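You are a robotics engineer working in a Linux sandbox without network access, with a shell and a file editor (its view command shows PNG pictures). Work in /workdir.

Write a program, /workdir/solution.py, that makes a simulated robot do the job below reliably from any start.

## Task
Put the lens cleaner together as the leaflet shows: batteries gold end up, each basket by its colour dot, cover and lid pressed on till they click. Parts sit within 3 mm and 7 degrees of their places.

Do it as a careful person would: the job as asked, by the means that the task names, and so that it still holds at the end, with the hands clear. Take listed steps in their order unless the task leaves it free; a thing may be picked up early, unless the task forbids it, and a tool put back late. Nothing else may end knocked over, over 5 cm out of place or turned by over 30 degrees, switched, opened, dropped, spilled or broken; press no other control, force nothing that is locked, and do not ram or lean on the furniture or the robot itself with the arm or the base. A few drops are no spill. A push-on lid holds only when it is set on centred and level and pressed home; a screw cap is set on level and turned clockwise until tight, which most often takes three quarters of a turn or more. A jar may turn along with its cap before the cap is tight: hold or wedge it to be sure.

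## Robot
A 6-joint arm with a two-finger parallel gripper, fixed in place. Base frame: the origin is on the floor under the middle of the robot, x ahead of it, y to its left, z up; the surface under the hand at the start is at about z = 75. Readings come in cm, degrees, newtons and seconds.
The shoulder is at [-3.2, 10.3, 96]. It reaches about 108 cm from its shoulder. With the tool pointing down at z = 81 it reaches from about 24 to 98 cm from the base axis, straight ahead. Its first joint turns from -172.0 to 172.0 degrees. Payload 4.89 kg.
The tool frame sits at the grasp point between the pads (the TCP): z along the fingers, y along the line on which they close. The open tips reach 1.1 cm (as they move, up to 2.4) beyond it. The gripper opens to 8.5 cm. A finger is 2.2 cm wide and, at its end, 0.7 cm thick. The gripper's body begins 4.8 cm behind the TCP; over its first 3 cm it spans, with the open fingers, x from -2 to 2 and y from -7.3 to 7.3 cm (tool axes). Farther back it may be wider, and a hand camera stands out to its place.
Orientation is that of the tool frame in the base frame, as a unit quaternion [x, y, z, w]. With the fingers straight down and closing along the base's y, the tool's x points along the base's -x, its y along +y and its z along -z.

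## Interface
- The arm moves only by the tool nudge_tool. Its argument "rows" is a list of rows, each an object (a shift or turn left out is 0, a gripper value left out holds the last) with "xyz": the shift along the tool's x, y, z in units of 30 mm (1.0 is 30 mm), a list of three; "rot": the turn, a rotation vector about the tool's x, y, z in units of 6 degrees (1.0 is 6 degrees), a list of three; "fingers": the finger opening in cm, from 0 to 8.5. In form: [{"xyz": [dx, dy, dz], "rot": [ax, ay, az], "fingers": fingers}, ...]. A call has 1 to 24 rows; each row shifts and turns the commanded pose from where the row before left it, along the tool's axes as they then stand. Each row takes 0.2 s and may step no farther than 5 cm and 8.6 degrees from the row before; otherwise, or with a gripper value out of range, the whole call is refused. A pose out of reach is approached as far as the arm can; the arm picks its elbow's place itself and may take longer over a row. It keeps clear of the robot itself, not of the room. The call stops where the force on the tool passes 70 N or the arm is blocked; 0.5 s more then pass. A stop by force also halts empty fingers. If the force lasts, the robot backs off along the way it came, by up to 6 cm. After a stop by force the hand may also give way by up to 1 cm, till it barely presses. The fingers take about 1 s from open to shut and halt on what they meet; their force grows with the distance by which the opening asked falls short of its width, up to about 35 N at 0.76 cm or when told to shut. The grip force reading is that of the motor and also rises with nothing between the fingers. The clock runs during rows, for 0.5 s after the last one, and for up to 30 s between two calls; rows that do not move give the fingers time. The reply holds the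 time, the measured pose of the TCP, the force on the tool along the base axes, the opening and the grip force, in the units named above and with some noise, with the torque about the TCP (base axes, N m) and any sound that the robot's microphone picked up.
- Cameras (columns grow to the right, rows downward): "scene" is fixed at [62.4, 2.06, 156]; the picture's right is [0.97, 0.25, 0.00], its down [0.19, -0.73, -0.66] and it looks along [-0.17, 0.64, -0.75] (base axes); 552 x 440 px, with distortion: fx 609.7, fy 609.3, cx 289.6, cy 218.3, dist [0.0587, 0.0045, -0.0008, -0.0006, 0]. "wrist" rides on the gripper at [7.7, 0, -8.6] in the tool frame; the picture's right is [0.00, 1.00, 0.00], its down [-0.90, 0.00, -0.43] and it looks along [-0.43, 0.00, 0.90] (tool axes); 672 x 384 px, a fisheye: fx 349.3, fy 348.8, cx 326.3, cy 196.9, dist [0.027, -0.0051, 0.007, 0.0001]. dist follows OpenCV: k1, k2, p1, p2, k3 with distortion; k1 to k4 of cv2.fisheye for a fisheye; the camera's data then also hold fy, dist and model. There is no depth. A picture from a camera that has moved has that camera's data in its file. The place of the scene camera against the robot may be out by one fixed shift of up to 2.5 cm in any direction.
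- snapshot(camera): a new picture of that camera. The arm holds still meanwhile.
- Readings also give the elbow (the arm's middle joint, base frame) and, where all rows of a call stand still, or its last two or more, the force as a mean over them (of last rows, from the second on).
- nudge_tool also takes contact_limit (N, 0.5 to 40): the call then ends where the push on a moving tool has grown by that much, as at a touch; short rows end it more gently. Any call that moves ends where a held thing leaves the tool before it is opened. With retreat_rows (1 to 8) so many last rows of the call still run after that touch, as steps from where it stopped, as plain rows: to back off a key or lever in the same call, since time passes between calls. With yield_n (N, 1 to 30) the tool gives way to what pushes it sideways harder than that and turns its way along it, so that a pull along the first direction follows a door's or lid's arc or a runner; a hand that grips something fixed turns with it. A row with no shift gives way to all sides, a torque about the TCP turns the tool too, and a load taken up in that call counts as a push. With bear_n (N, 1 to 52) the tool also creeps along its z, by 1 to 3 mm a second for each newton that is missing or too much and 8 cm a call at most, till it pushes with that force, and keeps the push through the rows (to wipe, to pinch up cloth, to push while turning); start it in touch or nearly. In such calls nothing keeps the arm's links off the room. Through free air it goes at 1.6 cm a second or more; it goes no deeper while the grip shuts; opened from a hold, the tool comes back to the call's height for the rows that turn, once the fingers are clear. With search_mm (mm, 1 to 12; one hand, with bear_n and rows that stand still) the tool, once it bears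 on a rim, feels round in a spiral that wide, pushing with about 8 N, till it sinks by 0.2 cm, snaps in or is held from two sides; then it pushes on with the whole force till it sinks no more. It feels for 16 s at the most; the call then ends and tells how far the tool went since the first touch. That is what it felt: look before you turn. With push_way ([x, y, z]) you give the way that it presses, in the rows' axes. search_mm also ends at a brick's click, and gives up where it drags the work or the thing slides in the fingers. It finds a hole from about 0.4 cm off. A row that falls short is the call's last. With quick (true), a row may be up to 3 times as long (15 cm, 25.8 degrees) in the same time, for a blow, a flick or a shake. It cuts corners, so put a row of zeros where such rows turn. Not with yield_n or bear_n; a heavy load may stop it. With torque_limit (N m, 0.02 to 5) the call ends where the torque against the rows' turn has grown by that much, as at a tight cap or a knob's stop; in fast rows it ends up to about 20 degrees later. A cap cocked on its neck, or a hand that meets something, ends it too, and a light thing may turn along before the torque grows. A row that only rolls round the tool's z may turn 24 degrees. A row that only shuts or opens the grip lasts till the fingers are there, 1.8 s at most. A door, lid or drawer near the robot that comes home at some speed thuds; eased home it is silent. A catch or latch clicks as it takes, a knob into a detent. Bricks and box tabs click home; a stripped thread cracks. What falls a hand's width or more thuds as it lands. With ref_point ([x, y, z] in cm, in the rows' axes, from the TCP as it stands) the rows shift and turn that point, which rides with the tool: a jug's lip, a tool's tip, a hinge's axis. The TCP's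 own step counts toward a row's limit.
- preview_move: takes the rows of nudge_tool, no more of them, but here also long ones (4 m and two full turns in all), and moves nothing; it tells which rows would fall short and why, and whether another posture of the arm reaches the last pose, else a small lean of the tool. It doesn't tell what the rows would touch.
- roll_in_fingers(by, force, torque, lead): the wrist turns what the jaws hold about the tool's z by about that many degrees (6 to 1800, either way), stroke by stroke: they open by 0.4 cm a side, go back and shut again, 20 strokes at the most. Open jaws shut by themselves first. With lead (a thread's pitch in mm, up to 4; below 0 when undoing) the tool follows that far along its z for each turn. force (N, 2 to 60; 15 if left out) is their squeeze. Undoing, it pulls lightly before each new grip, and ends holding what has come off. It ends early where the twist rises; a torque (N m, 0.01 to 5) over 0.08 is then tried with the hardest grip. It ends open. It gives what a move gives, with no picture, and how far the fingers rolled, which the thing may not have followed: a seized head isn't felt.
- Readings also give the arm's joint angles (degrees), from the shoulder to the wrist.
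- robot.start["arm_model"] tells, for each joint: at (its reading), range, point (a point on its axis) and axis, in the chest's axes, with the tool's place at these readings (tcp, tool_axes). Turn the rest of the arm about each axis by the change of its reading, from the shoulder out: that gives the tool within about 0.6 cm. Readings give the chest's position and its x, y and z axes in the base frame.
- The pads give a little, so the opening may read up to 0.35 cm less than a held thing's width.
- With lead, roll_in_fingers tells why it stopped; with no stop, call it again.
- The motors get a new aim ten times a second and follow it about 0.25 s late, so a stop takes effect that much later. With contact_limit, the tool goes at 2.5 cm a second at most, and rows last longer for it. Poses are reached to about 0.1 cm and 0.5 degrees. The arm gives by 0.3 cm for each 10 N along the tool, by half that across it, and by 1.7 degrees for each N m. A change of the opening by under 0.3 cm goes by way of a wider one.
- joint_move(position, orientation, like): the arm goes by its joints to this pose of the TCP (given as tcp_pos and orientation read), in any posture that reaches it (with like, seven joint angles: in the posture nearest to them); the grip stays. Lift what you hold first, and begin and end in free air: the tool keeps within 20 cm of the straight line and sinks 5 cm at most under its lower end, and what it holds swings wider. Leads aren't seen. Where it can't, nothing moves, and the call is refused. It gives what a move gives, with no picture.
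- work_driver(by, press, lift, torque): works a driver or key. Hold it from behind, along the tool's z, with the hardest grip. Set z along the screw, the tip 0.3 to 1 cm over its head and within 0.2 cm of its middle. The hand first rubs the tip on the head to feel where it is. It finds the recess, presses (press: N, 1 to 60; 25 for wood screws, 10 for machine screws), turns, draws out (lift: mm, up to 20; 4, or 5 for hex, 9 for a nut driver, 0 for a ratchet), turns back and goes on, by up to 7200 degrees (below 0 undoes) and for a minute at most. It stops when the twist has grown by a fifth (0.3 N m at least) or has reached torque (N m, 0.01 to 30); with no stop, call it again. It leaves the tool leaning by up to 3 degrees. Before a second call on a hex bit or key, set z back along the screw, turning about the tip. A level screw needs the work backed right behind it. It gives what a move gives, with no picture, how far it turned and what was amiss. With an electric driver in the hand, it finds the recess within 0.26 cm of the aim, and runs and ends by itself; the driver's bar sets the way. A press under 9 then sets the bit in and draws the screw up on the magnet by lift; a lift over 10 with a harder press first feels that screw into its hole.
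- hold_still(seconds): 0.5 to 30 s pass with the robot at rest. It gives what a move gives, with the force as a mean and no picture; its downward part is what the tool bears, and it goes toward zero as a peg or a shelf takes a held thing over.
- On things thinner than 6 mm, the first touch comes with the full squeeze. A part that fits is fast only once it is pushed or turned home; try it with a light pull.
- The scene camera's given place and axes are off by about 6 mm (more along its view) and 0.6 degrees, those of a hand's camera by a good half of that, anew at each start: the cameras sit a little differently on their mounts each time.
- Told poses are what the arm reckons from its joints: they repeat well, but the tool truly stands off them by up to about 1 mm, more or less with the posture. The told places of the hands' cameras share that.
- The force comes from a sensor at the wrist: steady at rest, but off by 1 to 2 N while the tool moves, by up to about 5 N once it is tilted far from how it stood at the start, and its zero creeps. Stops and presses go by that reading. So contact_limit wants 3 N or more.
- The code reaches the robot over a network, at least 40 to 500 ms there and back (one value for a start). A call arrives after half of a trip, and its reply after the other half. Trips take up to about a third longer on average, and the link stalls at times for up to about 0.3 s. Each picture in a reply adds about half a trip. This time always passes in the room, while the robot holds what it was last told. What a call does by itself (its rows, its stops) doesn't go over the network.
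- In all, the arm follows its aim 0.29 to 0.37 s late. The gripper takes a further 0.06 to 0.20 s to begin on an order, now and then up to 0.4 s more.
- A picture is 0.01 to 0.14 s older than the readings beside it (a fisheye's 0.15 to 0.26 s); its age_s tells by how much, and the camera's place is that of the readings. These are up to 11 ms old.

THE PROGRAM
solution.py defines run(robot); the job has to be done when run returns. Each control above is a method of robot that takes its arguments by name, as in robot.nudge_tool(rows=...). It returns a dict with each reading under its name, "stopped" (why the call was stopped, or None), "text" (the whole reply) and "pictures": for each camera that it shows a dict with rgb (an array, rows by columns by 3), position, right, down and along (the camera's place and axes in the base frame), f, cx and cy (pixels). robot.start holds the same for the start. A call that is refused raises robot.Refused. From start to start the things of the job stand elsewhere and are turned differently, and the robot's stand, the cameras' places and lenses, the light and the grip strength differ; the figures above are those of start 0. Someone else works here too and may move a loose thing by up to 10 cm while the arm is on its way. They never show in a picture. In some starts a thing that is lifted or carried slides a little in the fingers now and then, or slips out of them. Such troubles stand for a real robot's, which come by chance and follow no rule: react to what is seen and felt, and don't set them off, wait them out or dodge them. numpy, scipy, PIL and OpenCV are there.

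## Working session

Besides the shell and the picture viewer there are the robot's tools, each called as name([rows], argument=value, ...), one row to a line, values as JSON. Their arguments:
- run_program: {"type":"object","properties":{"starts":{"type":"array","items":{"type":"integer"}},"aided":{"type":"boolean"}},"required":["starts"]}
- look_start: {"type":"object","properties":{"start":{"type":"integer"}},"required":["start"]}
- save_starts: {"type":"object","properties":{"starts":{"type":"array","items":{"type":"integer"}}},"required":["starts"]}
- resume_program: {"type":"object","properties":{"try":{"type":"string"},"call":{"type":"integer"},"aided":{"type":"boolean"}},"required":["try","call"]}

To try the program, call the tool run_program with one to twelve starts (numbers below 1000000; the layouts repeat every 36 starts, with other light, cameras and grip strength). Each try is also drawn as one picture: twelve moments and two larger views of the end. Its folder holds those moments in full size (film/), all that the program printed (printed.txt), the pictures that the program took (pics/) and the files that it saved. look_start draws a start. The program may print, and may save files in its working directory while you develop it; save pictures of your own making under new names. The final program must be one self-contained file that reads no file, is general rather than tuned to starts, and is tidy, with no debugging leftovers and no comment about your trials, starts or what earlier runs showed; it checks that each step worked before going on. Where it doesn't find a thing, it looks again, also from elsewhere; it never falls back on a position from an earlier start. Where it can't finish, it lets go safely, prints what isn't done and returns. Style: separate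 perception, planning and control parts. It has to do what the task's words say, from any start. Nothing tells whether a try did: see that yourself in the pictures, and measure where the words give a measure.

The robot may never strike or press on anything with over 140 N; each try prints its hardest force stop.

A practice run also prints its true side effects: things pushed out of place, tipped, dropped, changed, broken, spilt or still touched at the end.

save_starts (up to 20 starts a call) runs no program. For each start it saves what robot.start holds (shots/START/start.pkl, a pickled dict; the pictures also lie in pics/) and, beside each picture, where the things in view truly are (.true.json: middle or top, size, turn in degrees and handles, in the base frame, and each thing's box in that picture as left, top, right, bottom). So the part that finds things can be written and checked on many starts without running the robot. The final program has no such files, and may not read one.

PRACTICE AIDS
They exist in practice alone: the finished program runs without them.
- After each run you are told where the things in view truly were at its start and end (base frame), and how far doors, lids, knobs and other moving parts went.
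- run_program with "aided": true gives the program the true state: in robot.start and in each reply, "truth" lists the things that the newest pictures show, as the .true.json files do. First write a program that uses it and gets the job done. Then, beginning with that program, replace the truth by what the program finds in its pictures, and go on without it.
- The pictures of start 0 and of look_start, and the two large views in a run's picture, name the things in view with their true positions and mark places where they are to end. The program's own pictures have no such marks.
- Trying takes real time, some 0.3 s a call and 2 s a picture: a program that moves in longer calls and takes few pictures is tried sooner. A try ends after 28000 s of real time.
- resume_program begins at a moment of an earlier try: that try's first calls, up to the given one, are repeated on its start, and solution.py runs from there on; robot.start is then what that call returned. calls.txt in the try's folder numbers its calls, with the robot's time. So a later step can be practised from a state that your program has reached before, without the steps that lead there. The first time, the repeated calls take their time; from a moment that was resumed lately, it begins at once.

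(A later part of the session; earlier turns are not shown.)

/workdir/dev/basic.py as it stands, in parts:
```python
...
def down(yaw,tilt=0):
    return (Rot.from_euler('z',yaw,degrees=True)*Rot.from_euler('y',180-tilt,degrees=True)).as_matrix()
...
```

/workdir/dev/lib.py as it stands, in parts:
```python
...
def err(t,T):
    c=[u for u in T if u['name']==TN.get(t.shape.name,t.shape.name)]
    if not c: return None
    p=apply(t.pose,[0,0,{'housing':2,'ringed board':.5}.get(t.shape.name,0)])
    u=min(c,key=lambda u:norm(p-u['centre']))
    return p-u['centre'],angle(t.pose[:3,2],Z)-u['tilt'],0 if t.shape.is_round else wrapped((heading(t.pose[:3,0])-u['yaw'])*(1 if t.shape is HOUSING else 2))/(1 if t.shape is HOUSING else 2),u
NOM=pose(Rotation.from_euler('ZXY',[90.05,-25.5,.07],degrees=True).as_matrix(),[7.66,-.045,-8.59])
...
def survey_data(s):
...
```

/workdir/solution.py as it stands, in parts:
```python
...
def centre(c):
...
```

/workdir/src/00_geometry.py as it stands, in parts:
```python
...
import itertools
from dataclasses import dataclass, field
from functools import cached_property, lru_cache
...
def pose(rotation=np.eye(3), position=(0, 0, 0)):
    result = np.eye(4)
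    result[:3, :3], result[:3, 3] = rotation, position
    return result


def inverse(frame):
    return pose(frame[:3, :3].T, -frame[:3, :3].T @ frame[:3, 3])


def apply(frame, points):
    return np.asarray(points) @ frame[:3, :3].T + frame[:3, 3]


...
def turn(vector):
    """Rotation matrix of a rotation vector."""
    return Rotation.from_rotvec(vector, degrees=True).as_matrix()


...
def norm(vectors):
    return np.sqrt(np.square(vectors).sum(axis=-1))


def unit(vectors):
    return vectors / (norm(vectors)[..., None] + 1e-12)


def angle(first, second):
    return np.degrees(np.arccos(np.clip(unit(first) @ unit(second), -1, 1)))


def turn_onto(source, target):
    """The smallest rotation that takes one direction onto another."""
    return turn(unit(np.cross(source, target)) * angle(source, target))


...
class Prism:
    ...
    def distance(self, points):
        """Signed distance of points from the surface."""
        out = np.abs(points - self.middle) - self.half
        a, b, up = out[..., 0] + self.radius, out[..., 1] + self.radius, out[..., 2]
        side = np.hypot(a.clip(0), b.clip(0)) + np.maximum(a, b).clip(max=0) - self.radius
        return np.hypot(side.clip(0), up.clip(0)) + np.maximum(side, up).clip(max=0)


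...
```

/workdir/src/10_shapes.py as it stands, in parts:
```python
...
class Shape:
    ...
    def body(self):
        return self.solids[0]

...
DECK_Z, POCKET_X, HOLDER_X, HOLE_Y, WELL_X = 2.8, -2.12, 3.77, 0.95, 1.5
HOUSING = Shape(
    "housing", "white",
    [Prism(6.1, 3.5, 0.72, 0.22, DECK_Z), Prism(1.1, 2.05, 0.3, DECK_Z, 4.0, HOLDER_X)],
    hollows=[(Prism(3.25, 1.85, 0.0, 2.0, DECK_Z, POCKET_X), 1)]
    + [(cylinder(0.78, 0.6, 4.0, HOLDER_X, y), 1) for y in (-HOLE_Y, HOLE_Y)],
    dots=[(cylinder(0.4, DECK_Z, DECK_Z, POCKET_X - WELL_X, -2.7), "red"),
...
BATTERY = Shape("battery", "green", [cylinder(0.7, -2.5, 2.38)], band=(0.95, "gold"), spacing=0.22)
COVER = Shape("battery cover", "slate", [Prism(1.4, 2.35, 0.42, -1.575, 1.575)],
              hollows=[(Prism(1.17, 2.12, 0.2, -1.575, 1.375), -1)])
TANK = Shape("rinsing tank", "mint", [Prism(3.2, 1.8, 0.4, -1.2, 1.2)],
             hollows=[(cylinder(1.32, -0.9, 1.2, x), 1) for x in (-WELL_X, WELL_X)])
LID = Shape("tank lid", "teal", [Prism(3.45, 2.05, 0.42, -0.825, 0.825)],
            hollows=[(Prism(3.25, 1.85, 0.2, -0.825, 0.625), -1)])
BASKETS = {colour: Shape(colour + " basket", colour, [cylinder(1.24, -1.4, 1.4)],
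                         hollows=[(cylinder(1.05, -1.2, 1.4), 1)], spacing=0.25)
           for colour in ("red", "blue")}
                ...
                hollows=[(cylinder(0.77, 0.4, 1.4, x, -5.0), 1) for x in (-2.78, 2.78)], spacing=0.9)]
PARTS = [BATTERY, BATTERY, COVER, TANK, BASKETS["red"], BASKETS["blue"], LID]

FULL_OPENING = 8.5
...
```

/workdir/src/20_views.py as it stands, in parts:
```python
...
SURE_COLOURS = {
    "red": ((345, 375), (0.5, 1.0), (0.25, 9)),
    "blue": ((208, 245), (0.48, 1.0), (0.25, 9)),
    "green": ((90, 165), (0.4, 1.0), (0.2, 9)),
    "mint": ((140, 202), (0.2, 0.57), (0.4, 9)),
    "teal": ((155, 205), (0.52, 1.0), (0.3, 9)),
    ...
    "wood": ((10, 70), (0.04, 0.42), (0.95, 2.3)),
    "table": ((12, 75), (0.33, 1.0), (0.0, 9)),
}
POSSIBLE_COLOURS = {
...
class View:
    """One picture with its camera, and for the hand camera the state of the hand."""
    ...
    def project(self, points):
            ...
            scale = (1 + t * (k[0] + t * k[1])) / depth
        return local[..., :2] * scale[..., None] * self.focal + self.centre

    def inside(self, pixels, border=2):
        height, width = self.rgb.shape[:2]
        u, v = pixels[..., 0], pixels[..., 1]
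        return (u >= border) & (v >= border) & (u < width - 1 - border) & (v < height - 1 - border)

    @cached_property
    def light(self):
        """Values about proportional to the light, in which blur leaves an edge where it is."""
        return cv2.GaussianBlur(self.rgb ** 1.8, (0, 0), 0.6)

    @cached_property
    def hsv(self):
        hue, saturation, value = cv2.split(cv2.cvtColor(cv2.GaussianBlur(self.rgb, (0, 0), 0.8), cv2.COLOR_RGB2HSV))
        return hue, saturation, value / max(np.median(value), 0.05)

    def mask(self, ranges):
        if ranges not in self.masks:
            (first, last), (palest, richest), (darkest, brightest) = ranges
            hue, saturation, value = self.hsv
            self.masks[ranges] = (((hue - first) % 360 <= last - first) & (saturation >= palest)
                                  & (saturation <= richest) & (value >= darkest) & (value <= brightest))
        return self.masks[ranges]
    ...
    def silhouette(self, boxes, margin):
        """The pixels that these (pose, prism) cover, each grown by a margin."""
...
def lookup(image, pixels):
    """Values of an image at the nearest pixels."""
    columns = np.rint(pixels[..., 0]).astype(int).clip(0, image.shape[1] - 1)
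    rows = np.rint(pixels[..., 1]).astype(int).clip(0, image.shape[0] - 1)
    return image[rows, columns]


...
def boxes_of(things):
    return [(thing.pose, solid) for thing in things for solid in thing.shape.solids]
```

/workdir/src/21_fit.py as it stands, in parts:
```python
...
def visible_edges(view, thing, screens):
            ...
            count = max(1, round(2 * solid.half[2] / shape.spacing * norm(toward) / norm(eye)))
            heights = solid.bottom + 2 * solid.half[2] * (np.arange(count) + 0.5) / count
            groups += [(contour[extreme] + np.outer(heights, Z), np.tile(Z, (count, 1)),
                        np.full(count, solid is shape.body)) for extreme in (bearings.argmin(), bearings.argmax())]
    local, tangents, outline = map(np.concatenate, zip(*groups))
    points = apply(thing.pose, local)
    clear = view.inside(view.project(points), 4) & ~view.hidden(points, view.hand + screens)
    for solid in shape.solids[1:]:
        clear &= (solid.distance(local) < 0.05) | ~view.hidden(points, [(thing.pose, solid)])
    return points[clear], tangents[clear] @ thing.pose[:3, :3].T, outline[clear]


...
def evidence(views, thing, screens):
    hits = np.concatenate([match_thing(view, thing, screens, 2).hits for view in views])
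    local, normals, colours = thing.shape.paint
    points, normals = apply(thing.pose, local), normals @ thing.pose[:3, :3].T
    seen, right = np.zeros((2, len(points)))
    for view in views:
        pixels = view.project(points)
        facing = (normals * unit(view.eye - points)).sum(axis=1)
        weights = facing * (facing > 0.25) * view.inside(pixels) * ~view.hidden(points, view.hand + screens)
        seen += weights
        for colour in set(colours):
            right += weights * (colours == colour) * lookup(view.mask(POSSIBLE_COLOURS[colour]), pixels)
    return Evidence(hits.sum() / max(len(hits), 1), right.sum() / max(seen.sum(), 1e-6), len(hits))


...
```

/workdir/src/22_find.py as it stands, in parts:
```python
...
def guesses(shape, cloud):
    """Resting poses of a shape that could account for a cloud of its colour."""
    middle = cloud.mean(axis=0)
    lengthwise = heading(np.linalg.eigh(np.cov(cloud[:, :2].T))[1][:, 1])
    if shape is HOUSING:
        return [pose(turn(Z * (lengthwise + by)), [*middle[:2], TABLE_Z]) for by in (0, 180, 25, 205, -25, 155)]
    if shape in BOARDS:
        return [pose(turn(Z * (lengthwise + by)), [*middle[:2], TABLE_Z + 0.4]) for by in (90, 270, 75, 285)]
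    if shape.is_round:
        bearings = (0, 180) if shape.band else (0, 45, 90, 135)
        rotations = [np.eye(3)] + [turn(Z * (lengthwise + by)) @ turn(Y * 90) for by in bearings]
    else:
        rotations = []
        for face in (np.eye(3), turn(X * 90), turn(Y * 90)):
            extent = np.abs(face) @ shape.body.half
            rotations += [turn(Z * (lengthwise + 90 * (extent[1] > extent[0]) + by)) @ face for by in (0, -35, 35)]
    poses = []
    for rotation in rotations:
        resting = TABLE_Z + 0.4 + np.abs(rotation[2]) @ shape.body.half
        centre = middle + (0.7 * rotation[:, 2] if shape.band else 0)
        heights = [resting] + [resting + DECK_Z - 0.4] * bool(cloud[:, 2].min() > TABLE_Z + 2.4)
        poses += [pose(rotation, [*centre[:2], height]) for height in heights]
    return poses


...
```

View /workdir/dev/a.png

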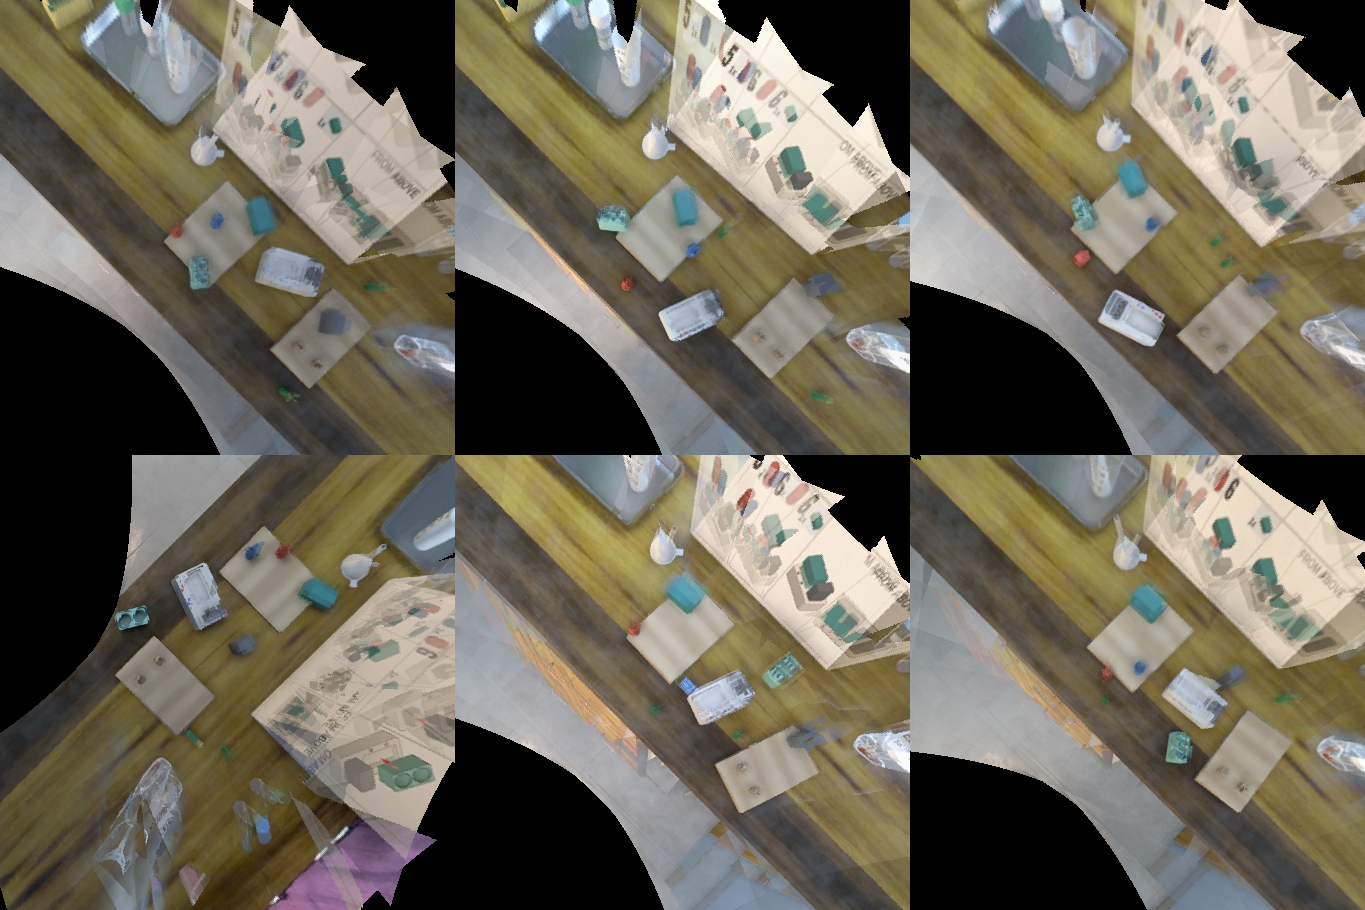

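View /workdir/dev/b.png

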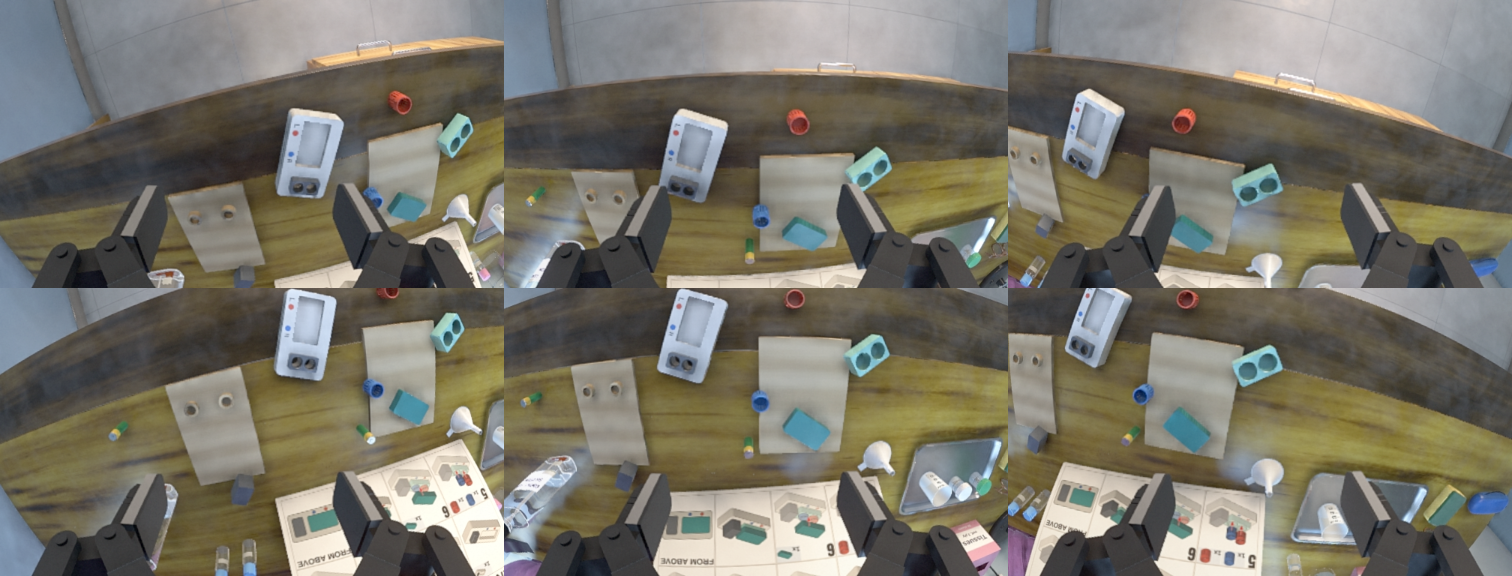

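```bash
cd /workdir; python - <<'E'
p='src/20_views.py';s=open(p).read()
s=s.replace('''    "table": ((12, 75), (0.33, 1.0), (0.0, 9)),
''','''    "table": ((12, 75), (0.4, 1.0), (0.0, 1.6)),
    "paper": ((5, 70), (0.03, 0.36), (1.5, 9)),
    "pale": ((0, 360), (0.0, 0.36), (1.15, 9)),
''')
open(p,'w').write(s)
E
cat > src/23_ground.py <<'E'
class Ground:
    """A map of the table: how high the things stand that are no part of the job, and where it is bare."""
    STEP, RADIUS, TALLEST = 1.0, 60, 28
    LEAFLET_SLOPE = 2.0

    def __init__(self, views, centre, known):
        self.corner = np.asarray(centre[:2]) - self.RADIUS
        across, levels = np.arange(0, 2 * self.RADIUS, self.STEP), np.arange(0.3, self.TALLEST, 1.5)
        points = np.stack(np.meshgrid(self.corner[0] + across, self.corner[1] + across, TABLE_Z + levels,
                                      indexing="ij"), axis=-1)
        self.cells = points[:, :, 0] - levels[0] * Z
        seen, pale, paper, table = np.zeros((4, *points.shape[:3]))
        disc = cv2.getStructuringElement(cv2.MORPH_ELLIPSE, (27, 27))
        for view in views:
            pixels = view.project(points)
            shown = view.inside(pixels) & ~lookup(view.silhouette(view.hand, 0.2), pixels)
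            foreign = ~view.silhouette(view.hand, 0.2) & ~view.silhouette(boxes_of(known), 0.5)
            seen += shown
            table += shown & lookup(view.mask(SURE_COLOURS["table"]) & foreign, pixels)
            for votes, colour in ((pale, "pale"), (paper, "paper")):
                mask = (view.mask(SURE_COLOURS[colour]) & foreign).astype(np.uint8)
                votes += shown * lookup(cv2.morphologyEx(mask, cv2.MORPH_CLOSE, disc), pixels)
        self.bare = ndimage.binary_opening(table[..., 0] > 0.5 * seen[..., 0], iterations=2)
        behind_table = np.any([self.read(self.bare, self.cells * share) for share in np.linspace(0.5, 1, 25)], axis=0)
        filled = pale >= 0.6 * seen
        covered = behind_table & filled[..., 0] & filled[..., 1]
        heights = covered * (1.5 * np.cumprod(ndimage.maximum_filter1d(filled, 3), axis=2).sum(axis=2))
        sheet = ndimage.binary_opening(covered & (paper[..., 0] >= 0.5 * seen[..., 0]), np.ones((7, 7)))
        sheet = ndimage.binary_dilation(sheet, iterations=3) & covered
        self.heights = np.where(sheet, np.minimum(self.TALLEST, self.LEAFLET_SLOPE * ndimage.distance_transform_edt(sheet)), heights)

    def read(self, grid, points):
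        index = np.rint((points[..., :2] - self.corner) / self.STEP).astype(int).clip(0, len(grid) - 1)
        return grid[index[..., 0], index[..., 1]]


E
cat > dev/t7.py <<'E'
from lib import *
ims=[]
for s in (1,20,29,6,14,35,4,7,10,13,23,33):
    V,F,c,T=survey_data(s)
    t0=time.time();G=Ground(V,c,F)
    im=cv2.applyColorMap((G.heights*9).clip(0,255).astype(np.uint8),cv2.COLORMAP_JET);im[G.heights==0]=0;im[(G.heights==0)&G.bare]=(60,60,60)
    im=cv2.resize(im,None,fx=3,fy=3,interpolation=0)
    seen=set()
    for u in T:
        k=(u['name'],tuple(u['centre']))
        if k in seen or 'yaw' not in u: continue
        seen.add(k)
        P=pose(turn(Z*u['yaw']),u['centre']);q=apply(P,np.array([[1,1,0],[1,-1,0],[-1,-1,0],[-1,1,0]])*u['size']/2)
        cv2.polylines(im,[((q[:,:2]-G.corner+.5)[:,::-1]*3).astype(np.int32)],True,(255,255,255))
        if s==20 and u['foot_top_z'][1]>80.5: print(u['name'],u['centre'],u['size'],u['yaw'],u['tilt'])
    ims.append(im)
print(time.time()-t0)
cv2.imwrite('dev/a.png',np.vstack([np.hstack(ims[i:i+4]) for i in (0,4,8)]))
E
python -W ignore dev/t7.py
```

```text
screw pump [102.8, 39.8, 86.5] [3.1, 3.1, 21.6] -38.0 0
lens solution bottle [102.8, 39.8, 85.6] [8.2, 4.3, 21.2] -38.0 0
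funnel [58.0, 83.4, 78.1] [7.2, 5.7, 6.3] -5.0 180
lens cleaner leaflet [82.0, 80.5, 88.3] [42.0, 19.3, 26.5] -41.0 0
measuring beaker [51.9, 98.0, 78.5] [5.0, 5.0, 6.2] -35.0 0
bottle cap [104.9, 61.9, 82.4] [2.3, 2.3, 2.0] -35.0 0
0.214829683303833
```

View /workdir/dev/a.png

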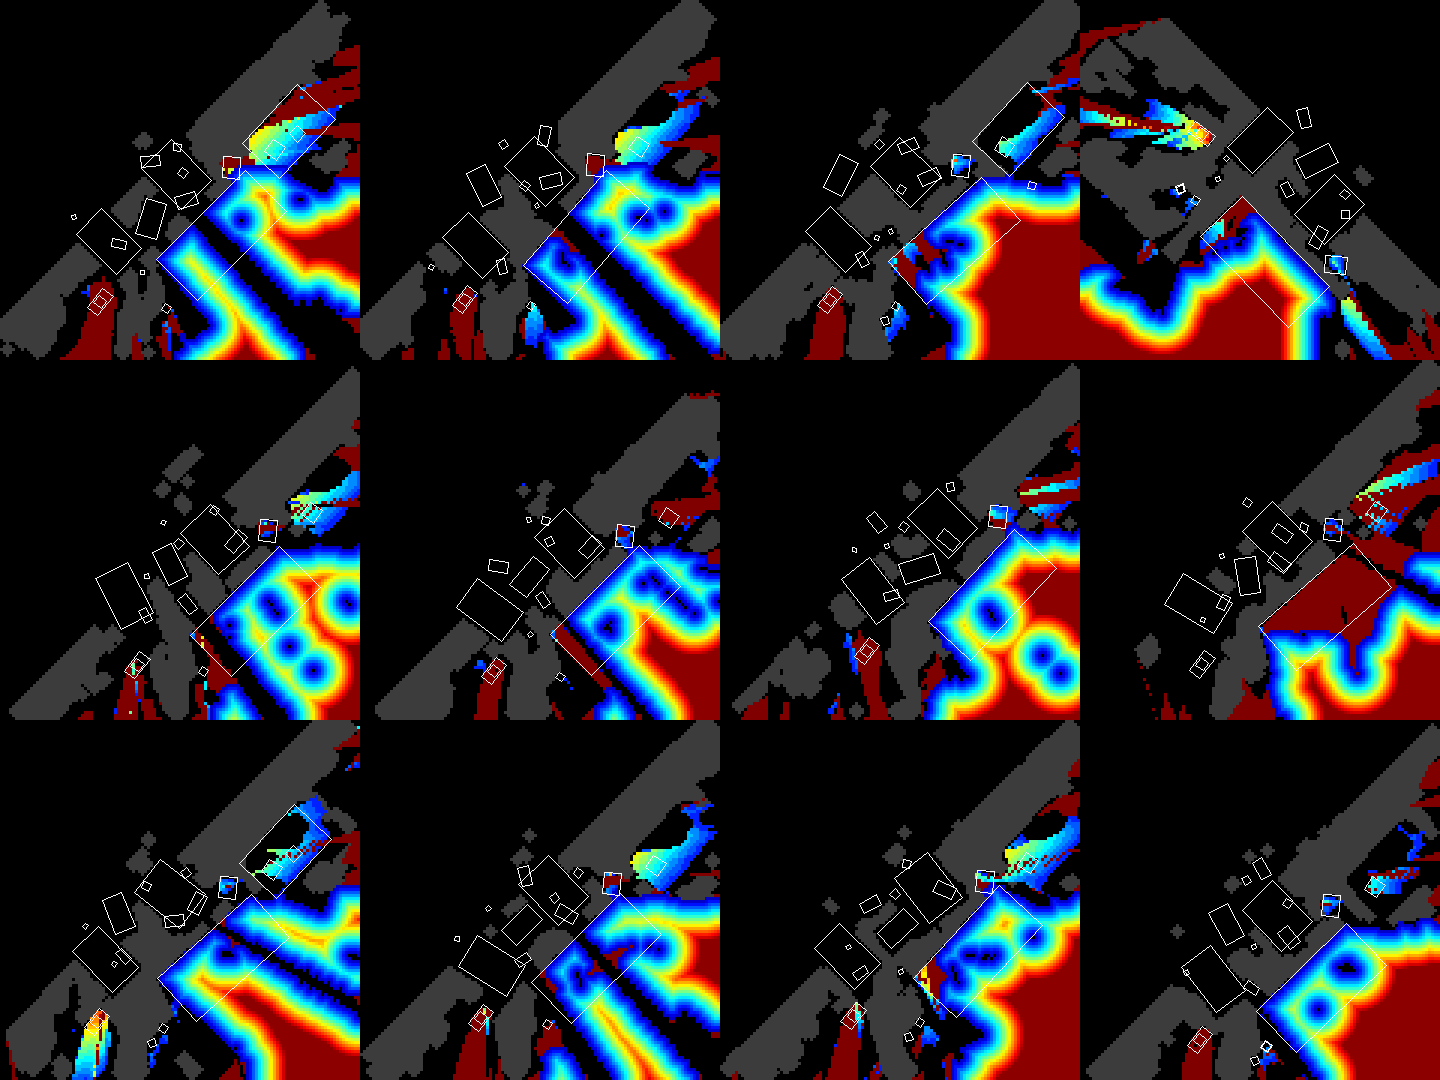

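```bash
cd /workdir; python - <<'E'
p='src/20_views.py';s=open(p).read()
s=s.replace('''    "paper": ((5, 70), (0.03, 0.36), (1.5, 9)),
    "pale": ((0, 360), (0.0, 0.36), (1.15, 9)),
''','').replace("((12, 75), (0.4, 1.0), (0.0, 1.6))","((12, 80), (0.3, 1.0), (0.0, 1.6))")
s=s.replace('''    @cached_property
    def hand(self):''','''    @cached_property
    def pale(self):
        """Pixels of light, colourless things, and the glints on clear ones."""
        _, saturation, value = self.hsv
        glints = cv2.morphologyEx(value, cv2.MORPH_TOPHAT, np.ones((9, 9)))
        return (saturation < 0.36) & ((value > 1.25) | (glints > 0.2))

    @cached_property
    def hand(self):''')
open(p,'w').write(s)
E
cat > src/23_ground.py <<'E'
class Ground:
    """A map of the table: where its top is, and how high the things stand that are no part of the job."""
    RADIUS = 60              # the cells are 1 cm wide
    LOW, TALL = 8.0, 28.0    # a thing that hides a long stretch of table from every view counts as tall
    LEAFLET_SLOPE = 2.0

    def __init__(self, views, centre, known):
        self.corner = np.asarray(centre[:2]) - self.RADIUS
        across = np.arange(2 * self.RADIUS)
        self.cells = np.stack(np.meshgrid(self.corner[0] + across, self.corner[1] + across, TABLE_Z, indexing="ij"), -1)[:, :, 0]
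        seen, pale, wooden = np.zeros((3, *self.cells.shape[:2]))
        disc = cv2.getStructuringElement(cv2.MORPH_ELLIPSE, (21, 21))
        for view in views:
            pixels, foreign = view.project(self.cells), ~view.silhouette(view.hand + boxes_of(known), 0.4)
            shown = view.inside(pixels) & lookup(foreign, pixels)
            seen += shown
            wooden += shown & lookup(view.mask(SURE_COLOURS["table"]), pixels)
            pale += shown * lookup(cv2.morphologyEx((view.pale & foreign).astype(np.uint8), cv2.MORPH_CLOSE, disc), pixels)
        gaps = np.min([thing.distance(self.cells) for thing in known], axis=0)
        self.table = convex_hull(gaps < 1.5) | ndimage.binary_opening((wooden > 0.6 * seen) & (gaps < 25), iterations=4)
        depth = self.cells @ unit(np.r_[centre[:2], 0])
        self.heights = self.raise_footprints((pale > 0.55 * seen) & (gaps > 1.5), depth < depth[gaps < 1.5].min())

    def raise_footprints(self, covered, in_front):
        """Heights for the covered cells; what reaches in front of the work is the floor."""
        heights = np.zeros(covered.shape)
        for patch in patches(ndimage.binary_opening(ndimage.binary_fill_holes(covered), iterations=5), 330):
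            if not (patch & in_front).any():
                sheet = convex_hull(ndimage.binary_dilation(patch) & covered)
                heights = np.maximum(heights, self.LEAFLET_SLOPE * ndimage.distance_transform_edt(sheet))
        for patch in patches(ndimage.binary_opening(covered & (heights == 0), np.ones((2, 2))), 5):
            if not (patch & in_front).any():
                heights[patch] = self.TALL if np.ptp(norm(self.cells[patch][:, :2])) > 12 else self.LOW
        return heights.clip(max=self.TALL)

    def read(self, grid, points):
        return lookup(grid, (points[..., :2] - self.corner)[..., ::-1])


def patches(mask, smallest):
    labels, count = ndimage.label(mask, np.ones((3, 3)))
    return [labels == label for label in range(1, count + 1) if (labels == label).sum() >= smallest]


def convex_hull(mask):
    corners = cv2.convexHull(np.argwhere(mask)[:, ::-1].astype(np.int32))
    return cv2.fillConvexPoly(np.zeros(mask.shape, np.uint8), corners, 1) > 0


E
sed -i 's/G.bare/G.table/; s/^        if s==20.*//' dev/t7.py; python -W ignore dev/t7.py
```

```text
0.06911420822143555
```

View /workdir/dev/a.png

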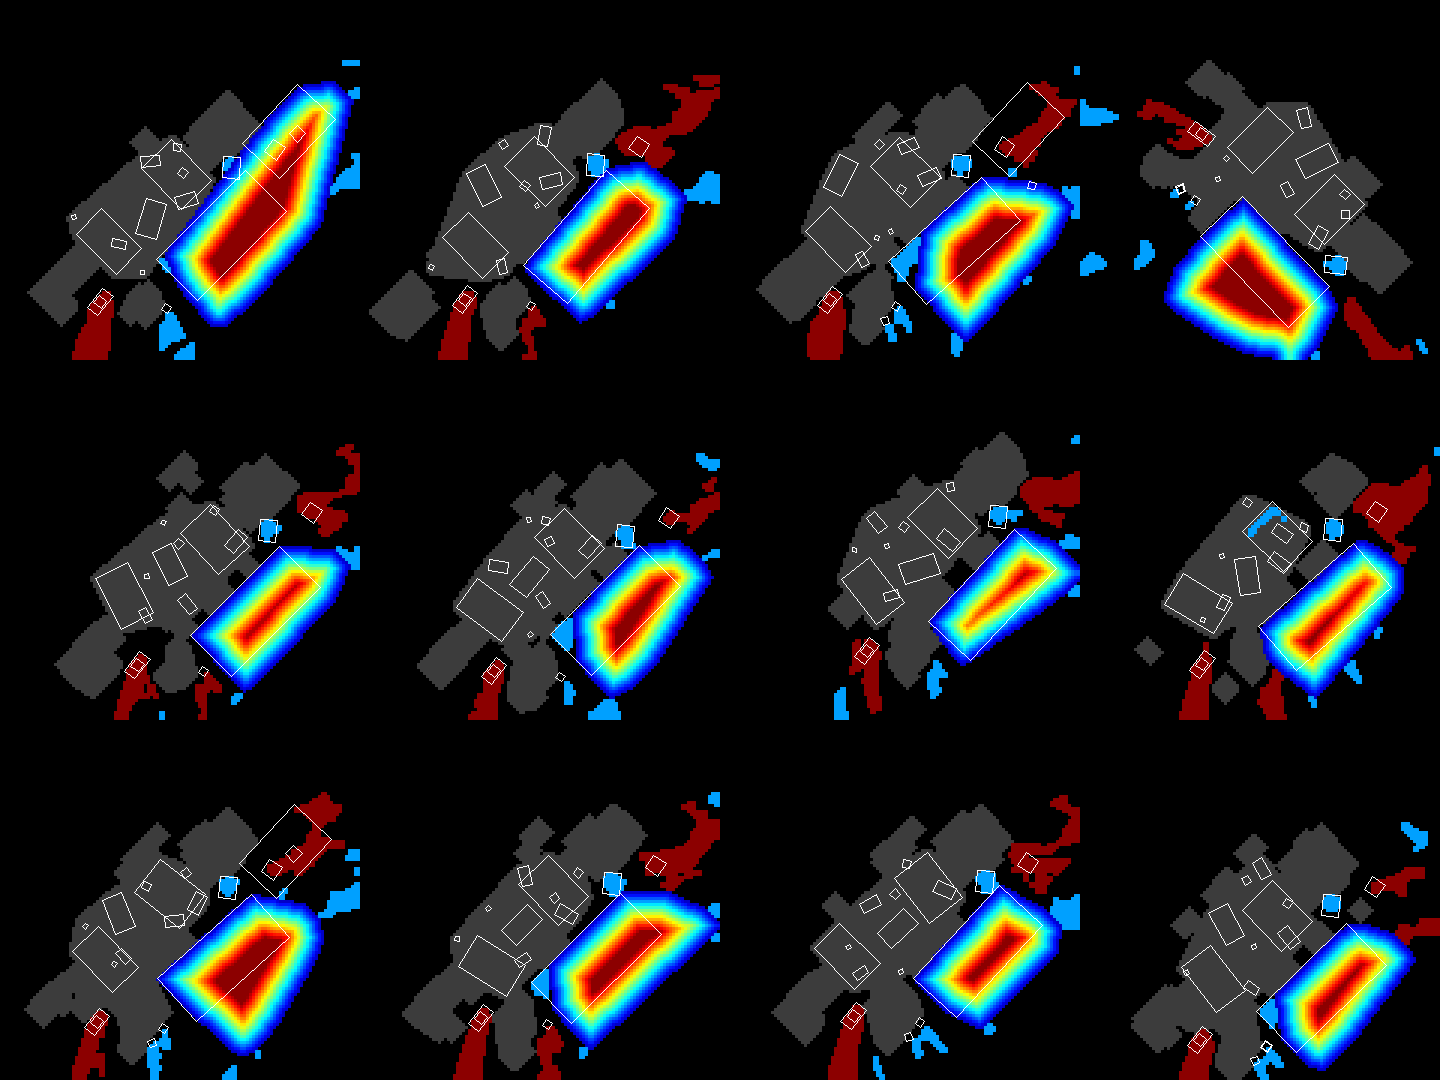

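```bash
cd /workdir; python - <<'E'
p='src/23_ground.py';s=open(p).read()
a=s.index("        depth = self.cells @");b=s.index("def patches")
s=s[:a]+'''        outward = unit(np.r_[centre[:2], 0])
        in_front = self.cells @ outward < (self.cells[gaps < 1.5] @ outward).min()
        self.heights = self.raise_footprints((pale > 0.55 * seen) & (gaps > 1.5), in_front, outward)
        solid = self.heights[..., None] > np.arange(self.TALL + 12)
        self.gaps = np.where(solid, 0.5 - ndimage.distance_transform_edt(solid), ndimage.distance_transform_edt(~solid) - 0.5)

    def raise_footprints(self, covered, in_front, outward):
        """Heights for the covered cells: a wide patch is the leaning leaflet, one in front of the work the floor."""
        heights = np.zeros(covered.shape)
        for patch in patches(ndimage.binary_opening(ndimage.binary_fill_holes(covered), disc(13)), 250):
            if not (patch & in_front).any():
                sheet = convex_hull(ndimage.binary_dilation(patch, disc(9)) & covered)
                depth = sum(self.read(sheet, self.cells - back * outward) for back in range(15))
                heights = np.maximum(heights, self.LEAFLET_SLOPE * sheet * depth)
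        for patch in patches(ndimage.binary_opening(covered & (heights == 0), np.ones((2, 2))), 5):
            if not (patch & in_front).any():
                heights[patch] = self.TALL if np.ptp(norm(self.cells[patch][:, :2])) > 12 else self.LOW
        return heights.clip(max=self.TALL)

    def read(self, grid, points):
        return lookup(grid, (points[..., :2] - self.corner)[..., ::-1])

    def distance(self, points):
        return ndimage.map_coordinates(self.gaps, np.moveaxis(points - self.cells[0, 0], -1, 0), order=1, mode="nearest")


def disc(width):
    return cv2.getStructuringElement(cv2.MORPH_ELLIPSE, (width, width))


'''+s[b:]
s=s.replace("        disc = cv2.getStructuringElement(cv2.MORPH_ELLIPSE, (21, 21))\n","").replace("cv2.MORPH_CLOSE, disc)","cv2.MORPH_CLOSE, disc(21))")
open(p,'w').write(s)

p='src/10_shapes.py';s=open(p).read()
s=s.replace('''PARTS = [BATTERY, BATTERY, COVER, TANK, BASKETS["red"], BASKETS["blue"], LID]
''','''

@dataclass(frozen=True, eq=False)
class Seat:
    """Where a part belongs, in the housing's frame."""
    shape: Shape
    place: tuple
    entry: float           # how far above its seat the part meets the first rim
    drop: float = 0.0      # how far above its seat it may be let go
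    clicks: bool = False


BATTERY_SEATS = [Seat(BATTERY, (HOLDER_X, y, 3.1), entry=3.4, drop=1.8) for y in (-HOLE_Y, HOLE_Y)]
STEPS = [BATTERY_SEATS,   # in the leaflet's order; within a step the order is free
         [Seat(COVER, (HOLDER_X, 0, 4.375), entry=2.8, clicks=True)],
         [Seat(TANK, (POCKET_X, 0, 3.2), entry=0.8)],
         [Seat(BASKETS[colour], (dot.x, 0, 3.7), entry=2.1, drop=0.9) for dot, colour in HOUSING.dots],
         [Seat(LID, (POCKET_X, 0, 4.6), entry=1.3, clicks=True)]]
PARTS = [seat.shape for step in STEPS for seat in step]


def housing_with(seats):
    """The housing's shape with what shows of the parts on these seats."""
    solids = list(HOUSING.solids)
    for seat in seats:
        (x, y, z), body = seat.place, seat.shape.body
        around = [solid.top for solid in solids if solid.half_x > body.half_x and abs(solid.x - x) < solid.half_x]
        solids.append(replace(body, x=x, y=y, bottom=max(z + body.bottom, *around), top=z + body.top))
    return replace(HOUSING, solids=solids)

''')
open(p,'w').write(s)
p='src/00_geometry.py';s=open(p).read()
s=s.replace("import dataclass, field","import dataclass, field, replace")
open(p,'w').write(s)
p='src/21_fit.py';s=open(p).read()
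s=s.replace("clear &= (solid.distance(local) < 0.05) |","clear &= (np.abs(solid.distance(local)) < 0.02) |")
s=s.replace('''    seen, right = np.zeros((2, len(points)))
''','''    seen, right = np.zeros((2, len(points)))
    screens = screens + boxes_of([thing])[1:]
''')
open(p,'w').write(s)
p='src/22_find.py';s=open(p).read()
s=s.replace("if shape is HOUSING:","if shape.name == HOUSING.name:")
open(p,'w').write(s)
E
sed -i 's/t.shape is HOUSING/t.shape.name=="housing"/g' dev/lib.py
cat > src/30_body.py <<'E'
# =============================================================================
# Planning: the arm's body
# =============================================================================

@dataclass
class Postures:
    """How the arm stands for each of several tool poses."""
    stretch: np.ndarray   # how much farther the arm could reach
    roll: np.ndarray      # angle of the last joint
    swing: np.ndarray     # 1 with the wrist square, 0 where its axes line up
    links: np.ndarray     # middles of spheres that fill the wrist and the forearm


class Kinematics:
    """The arm in the posture that it starts in: elbow up, wrist down."""
    LINK_RADIUS = 4.8

    def __init__(self, start):
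        model, chest = start["arm_model"], pose(np.transpose(start["chest axes"]), start["chest position"])
        points, axes = apply(chest, model["point"]), np.array(model["axis"]) @ chest[:3, :3].T
        to_tool = apply(chest, model["tcp"]) - points[5]
        self.base = points[0]
        self.upper_arm, self.forearm = norm(np.cross([points[3] - points[1], points[4] - points[3]], axes[1]))
        self.offset, self.wrist, self.hand = (points[5] - self.base) @ axes[1], abs(to_tool @ axes[5]), to_tool @ axes[6]
        self.roll_limit = model["range"][6][1]

    def postures(self, tools):
        sideways, along = tools[:, :3, 0], tools[:, :3, 2]
        last = tools[:, :3, 3] - self.hand * along - self.base
        bearing = np.arctan2(last[:, 1], last[:, 0]) - np.arcsin((self.offset / norm(last[:, :2])).clip(max=1))
        normal = np.outer(np.cos(bearing), Y) - np.outer(np.sin(bearing), X)
        forward = unit(np.cross(along, normal))
        middle = last - self.wrist * forward
        first = middle - self.offset * normal
        span = norm(first)
        bend = ((span ** 2 + self.forearm ** 2 - self.upper_arm ** 2) / (2 * span * self.forearm)).clip(-1, 1)[:, None]
        to_elbow = np.sqrt(1 - bend ** 2) * np.cross(unit(first), normal) - bend * unit(first)
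        links = [last, last - 2.5 * along, middle, middle - 2.5 * forward, (middle + last) / 2, (first + middle) / 2]
        links += [first + length * to_elbow for length in (0, 6, 12, 18, 24)]
        roll = np.arctan2((np.cross(sideways, forward) * along).sum(axis=1), -(sideways * forward).sum(axis=1))
        return Postures(self.upper_arm + self.forearm - span, np.degrees(roll), norm(np.cross(along, normal)),
                        self.base + np.stack(links, axis=1))

    def outward(self, position):
        return unit((position - self.base) * [1, 1, 0])

    def tool_at(self, position, along=-Z, roll=0.0):
        """The tool pose with this place, direction of the fingers and angle of the last joint."""
        tool = pose(turn_onto(-Z, along) @ turn(Y * 180), position)
        return tool @ pose(turn(Z * (roll - self.postures(tool[None]).roll[0])))

    def between(self, start, end):
        """Poses on the way between two, with the last joint turning the way that its range allows."""
        rolls = self.postures(np.array([start, end])).roll
        step = end - start
        count = int(max(norm(step[:3, 3]) / 4, (abs(rolls[1] - rolls[0]) + angle(start[:3, 2], end[:3, 2])) / 6)) + 1
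        return [self.tool_at((start + share * step)[:3, 3], (start + share * step)[:3, 2], np.interp(share, (0, 1), rolls))
                for share in np.arange(1, count + 1) / count]


# Spheres (x, y, z, radius) that fill the gripper's body and the camera, in the tool frame.
HAND_SPHERES = np.array([(0, y, -6.8, 2.1) for y in (-2, 0, 2)] + [(0, 0, z, 4.1) for z in (-11, -14, -17, -20)]
                        + [(8.2, y, -10.0, 2.1) for y in (-3, -1, 1, 3)] + [(5, 0, -11.5, 2.3)])


@lru_cache(maxsize=None)
def finger_points(*openings):
    """Points all over the fingers at these openings, in the tool frame."""
    points = []
    for box in itertools.chain(*map(finger_boxes, openings)):
        spacing = 0.75 if box.top > 0 else 1.3
        points += [box.middle + offset for offset in itertools.product(
            *(np.linspace(-half, half, int(2 * half / spacing) + 2) for half in box.half))]
    return np.array(points)


def carried(tools, points):
    """Points of the tool frame at each of several tool poses."""
    return points @ tools[:, :3, :3].transpose(0, 2, 1) + tools[:, None, :3, 3]


E
cat > dev/t7.py <<'E'
from lib import *
import os
ims=[]
for s in range(36):
    d=pickle.load(open(f'shots/{s}/start.pkl','rb'));K=Kinematics(d);v=View(d['pictures']['scene'])
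    T=pose(Rotation.from_quat(d['orientation']).as_matrix(),d['tcp_pos']);P=K.postures(T[None])
    c=v.project(apply(T,[3,0,-12]))
    if not v.inside(c,70) or len(ims)>=6: continue
    print(s,P.roll,d['joint angles'][6],K.upper_arm,K.forearm,K.offset,K.wrist,K.hand)
    sc=2;im=cv2.resize((v.rgb[...,::-1]**.55*255).astype(np.uint8),None,fx=sc,fy=sc,interpolation=cv2.INTER_CUBIC)
    for p,r in list(zip(apply(T,HAND_SPHERES[:,:3]),HAND_SPHERES[:,3]))+[(p,4.8) for p in P.links[0]]:
        cv2.circle(im,tuple((v.project(p)*sc).astype(int)),int(sc*r*v.focal[0]/apply(inverse(v.camera),p)[2]),(0,255,0))
    c=(c*sc).astype(int);ims.append(cv2.copyMakeBorder(im,230,230,230,230,0)[c[1]:c[1]+460,c[0]:c[0]+460])
while len(ims)<6: ims.append(ims[0]*0)
cv2.imwrite('dev/a.png',np.vstack([np.hstack(ims[:3]),np.hstack(ims[3:])]))
E
python dev/t7.py
```

```text
6 [-65.328] -65.4 42.49635141902157 39.202523705915034 13.393311535732439 9.995095400384603 24.205384000215364
7 [40.543] 40.5 42.49963186394334 39.199253610748144 13.39860014377567 10.003937604888954 24.211232001797107
9 [17.639] 17.6 42.50146982462429 39.20139058038683 13.403529999999998 10.000394999999994 24.20034699999999
15 [42.643] 42.7 42.501770561882964 39.19549750442856 13.396101143375839 9.994948602676315 24.208511001361764
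16 [36.638] 36.7 42.50215286395421 39.198234705307264 13.40059414409472 10.005043600032005 24.208418999747035
21 [13.583] 13.5 42.49849391626631 39.200256746213086 13.397045 10.000482 24.203246000000007
```

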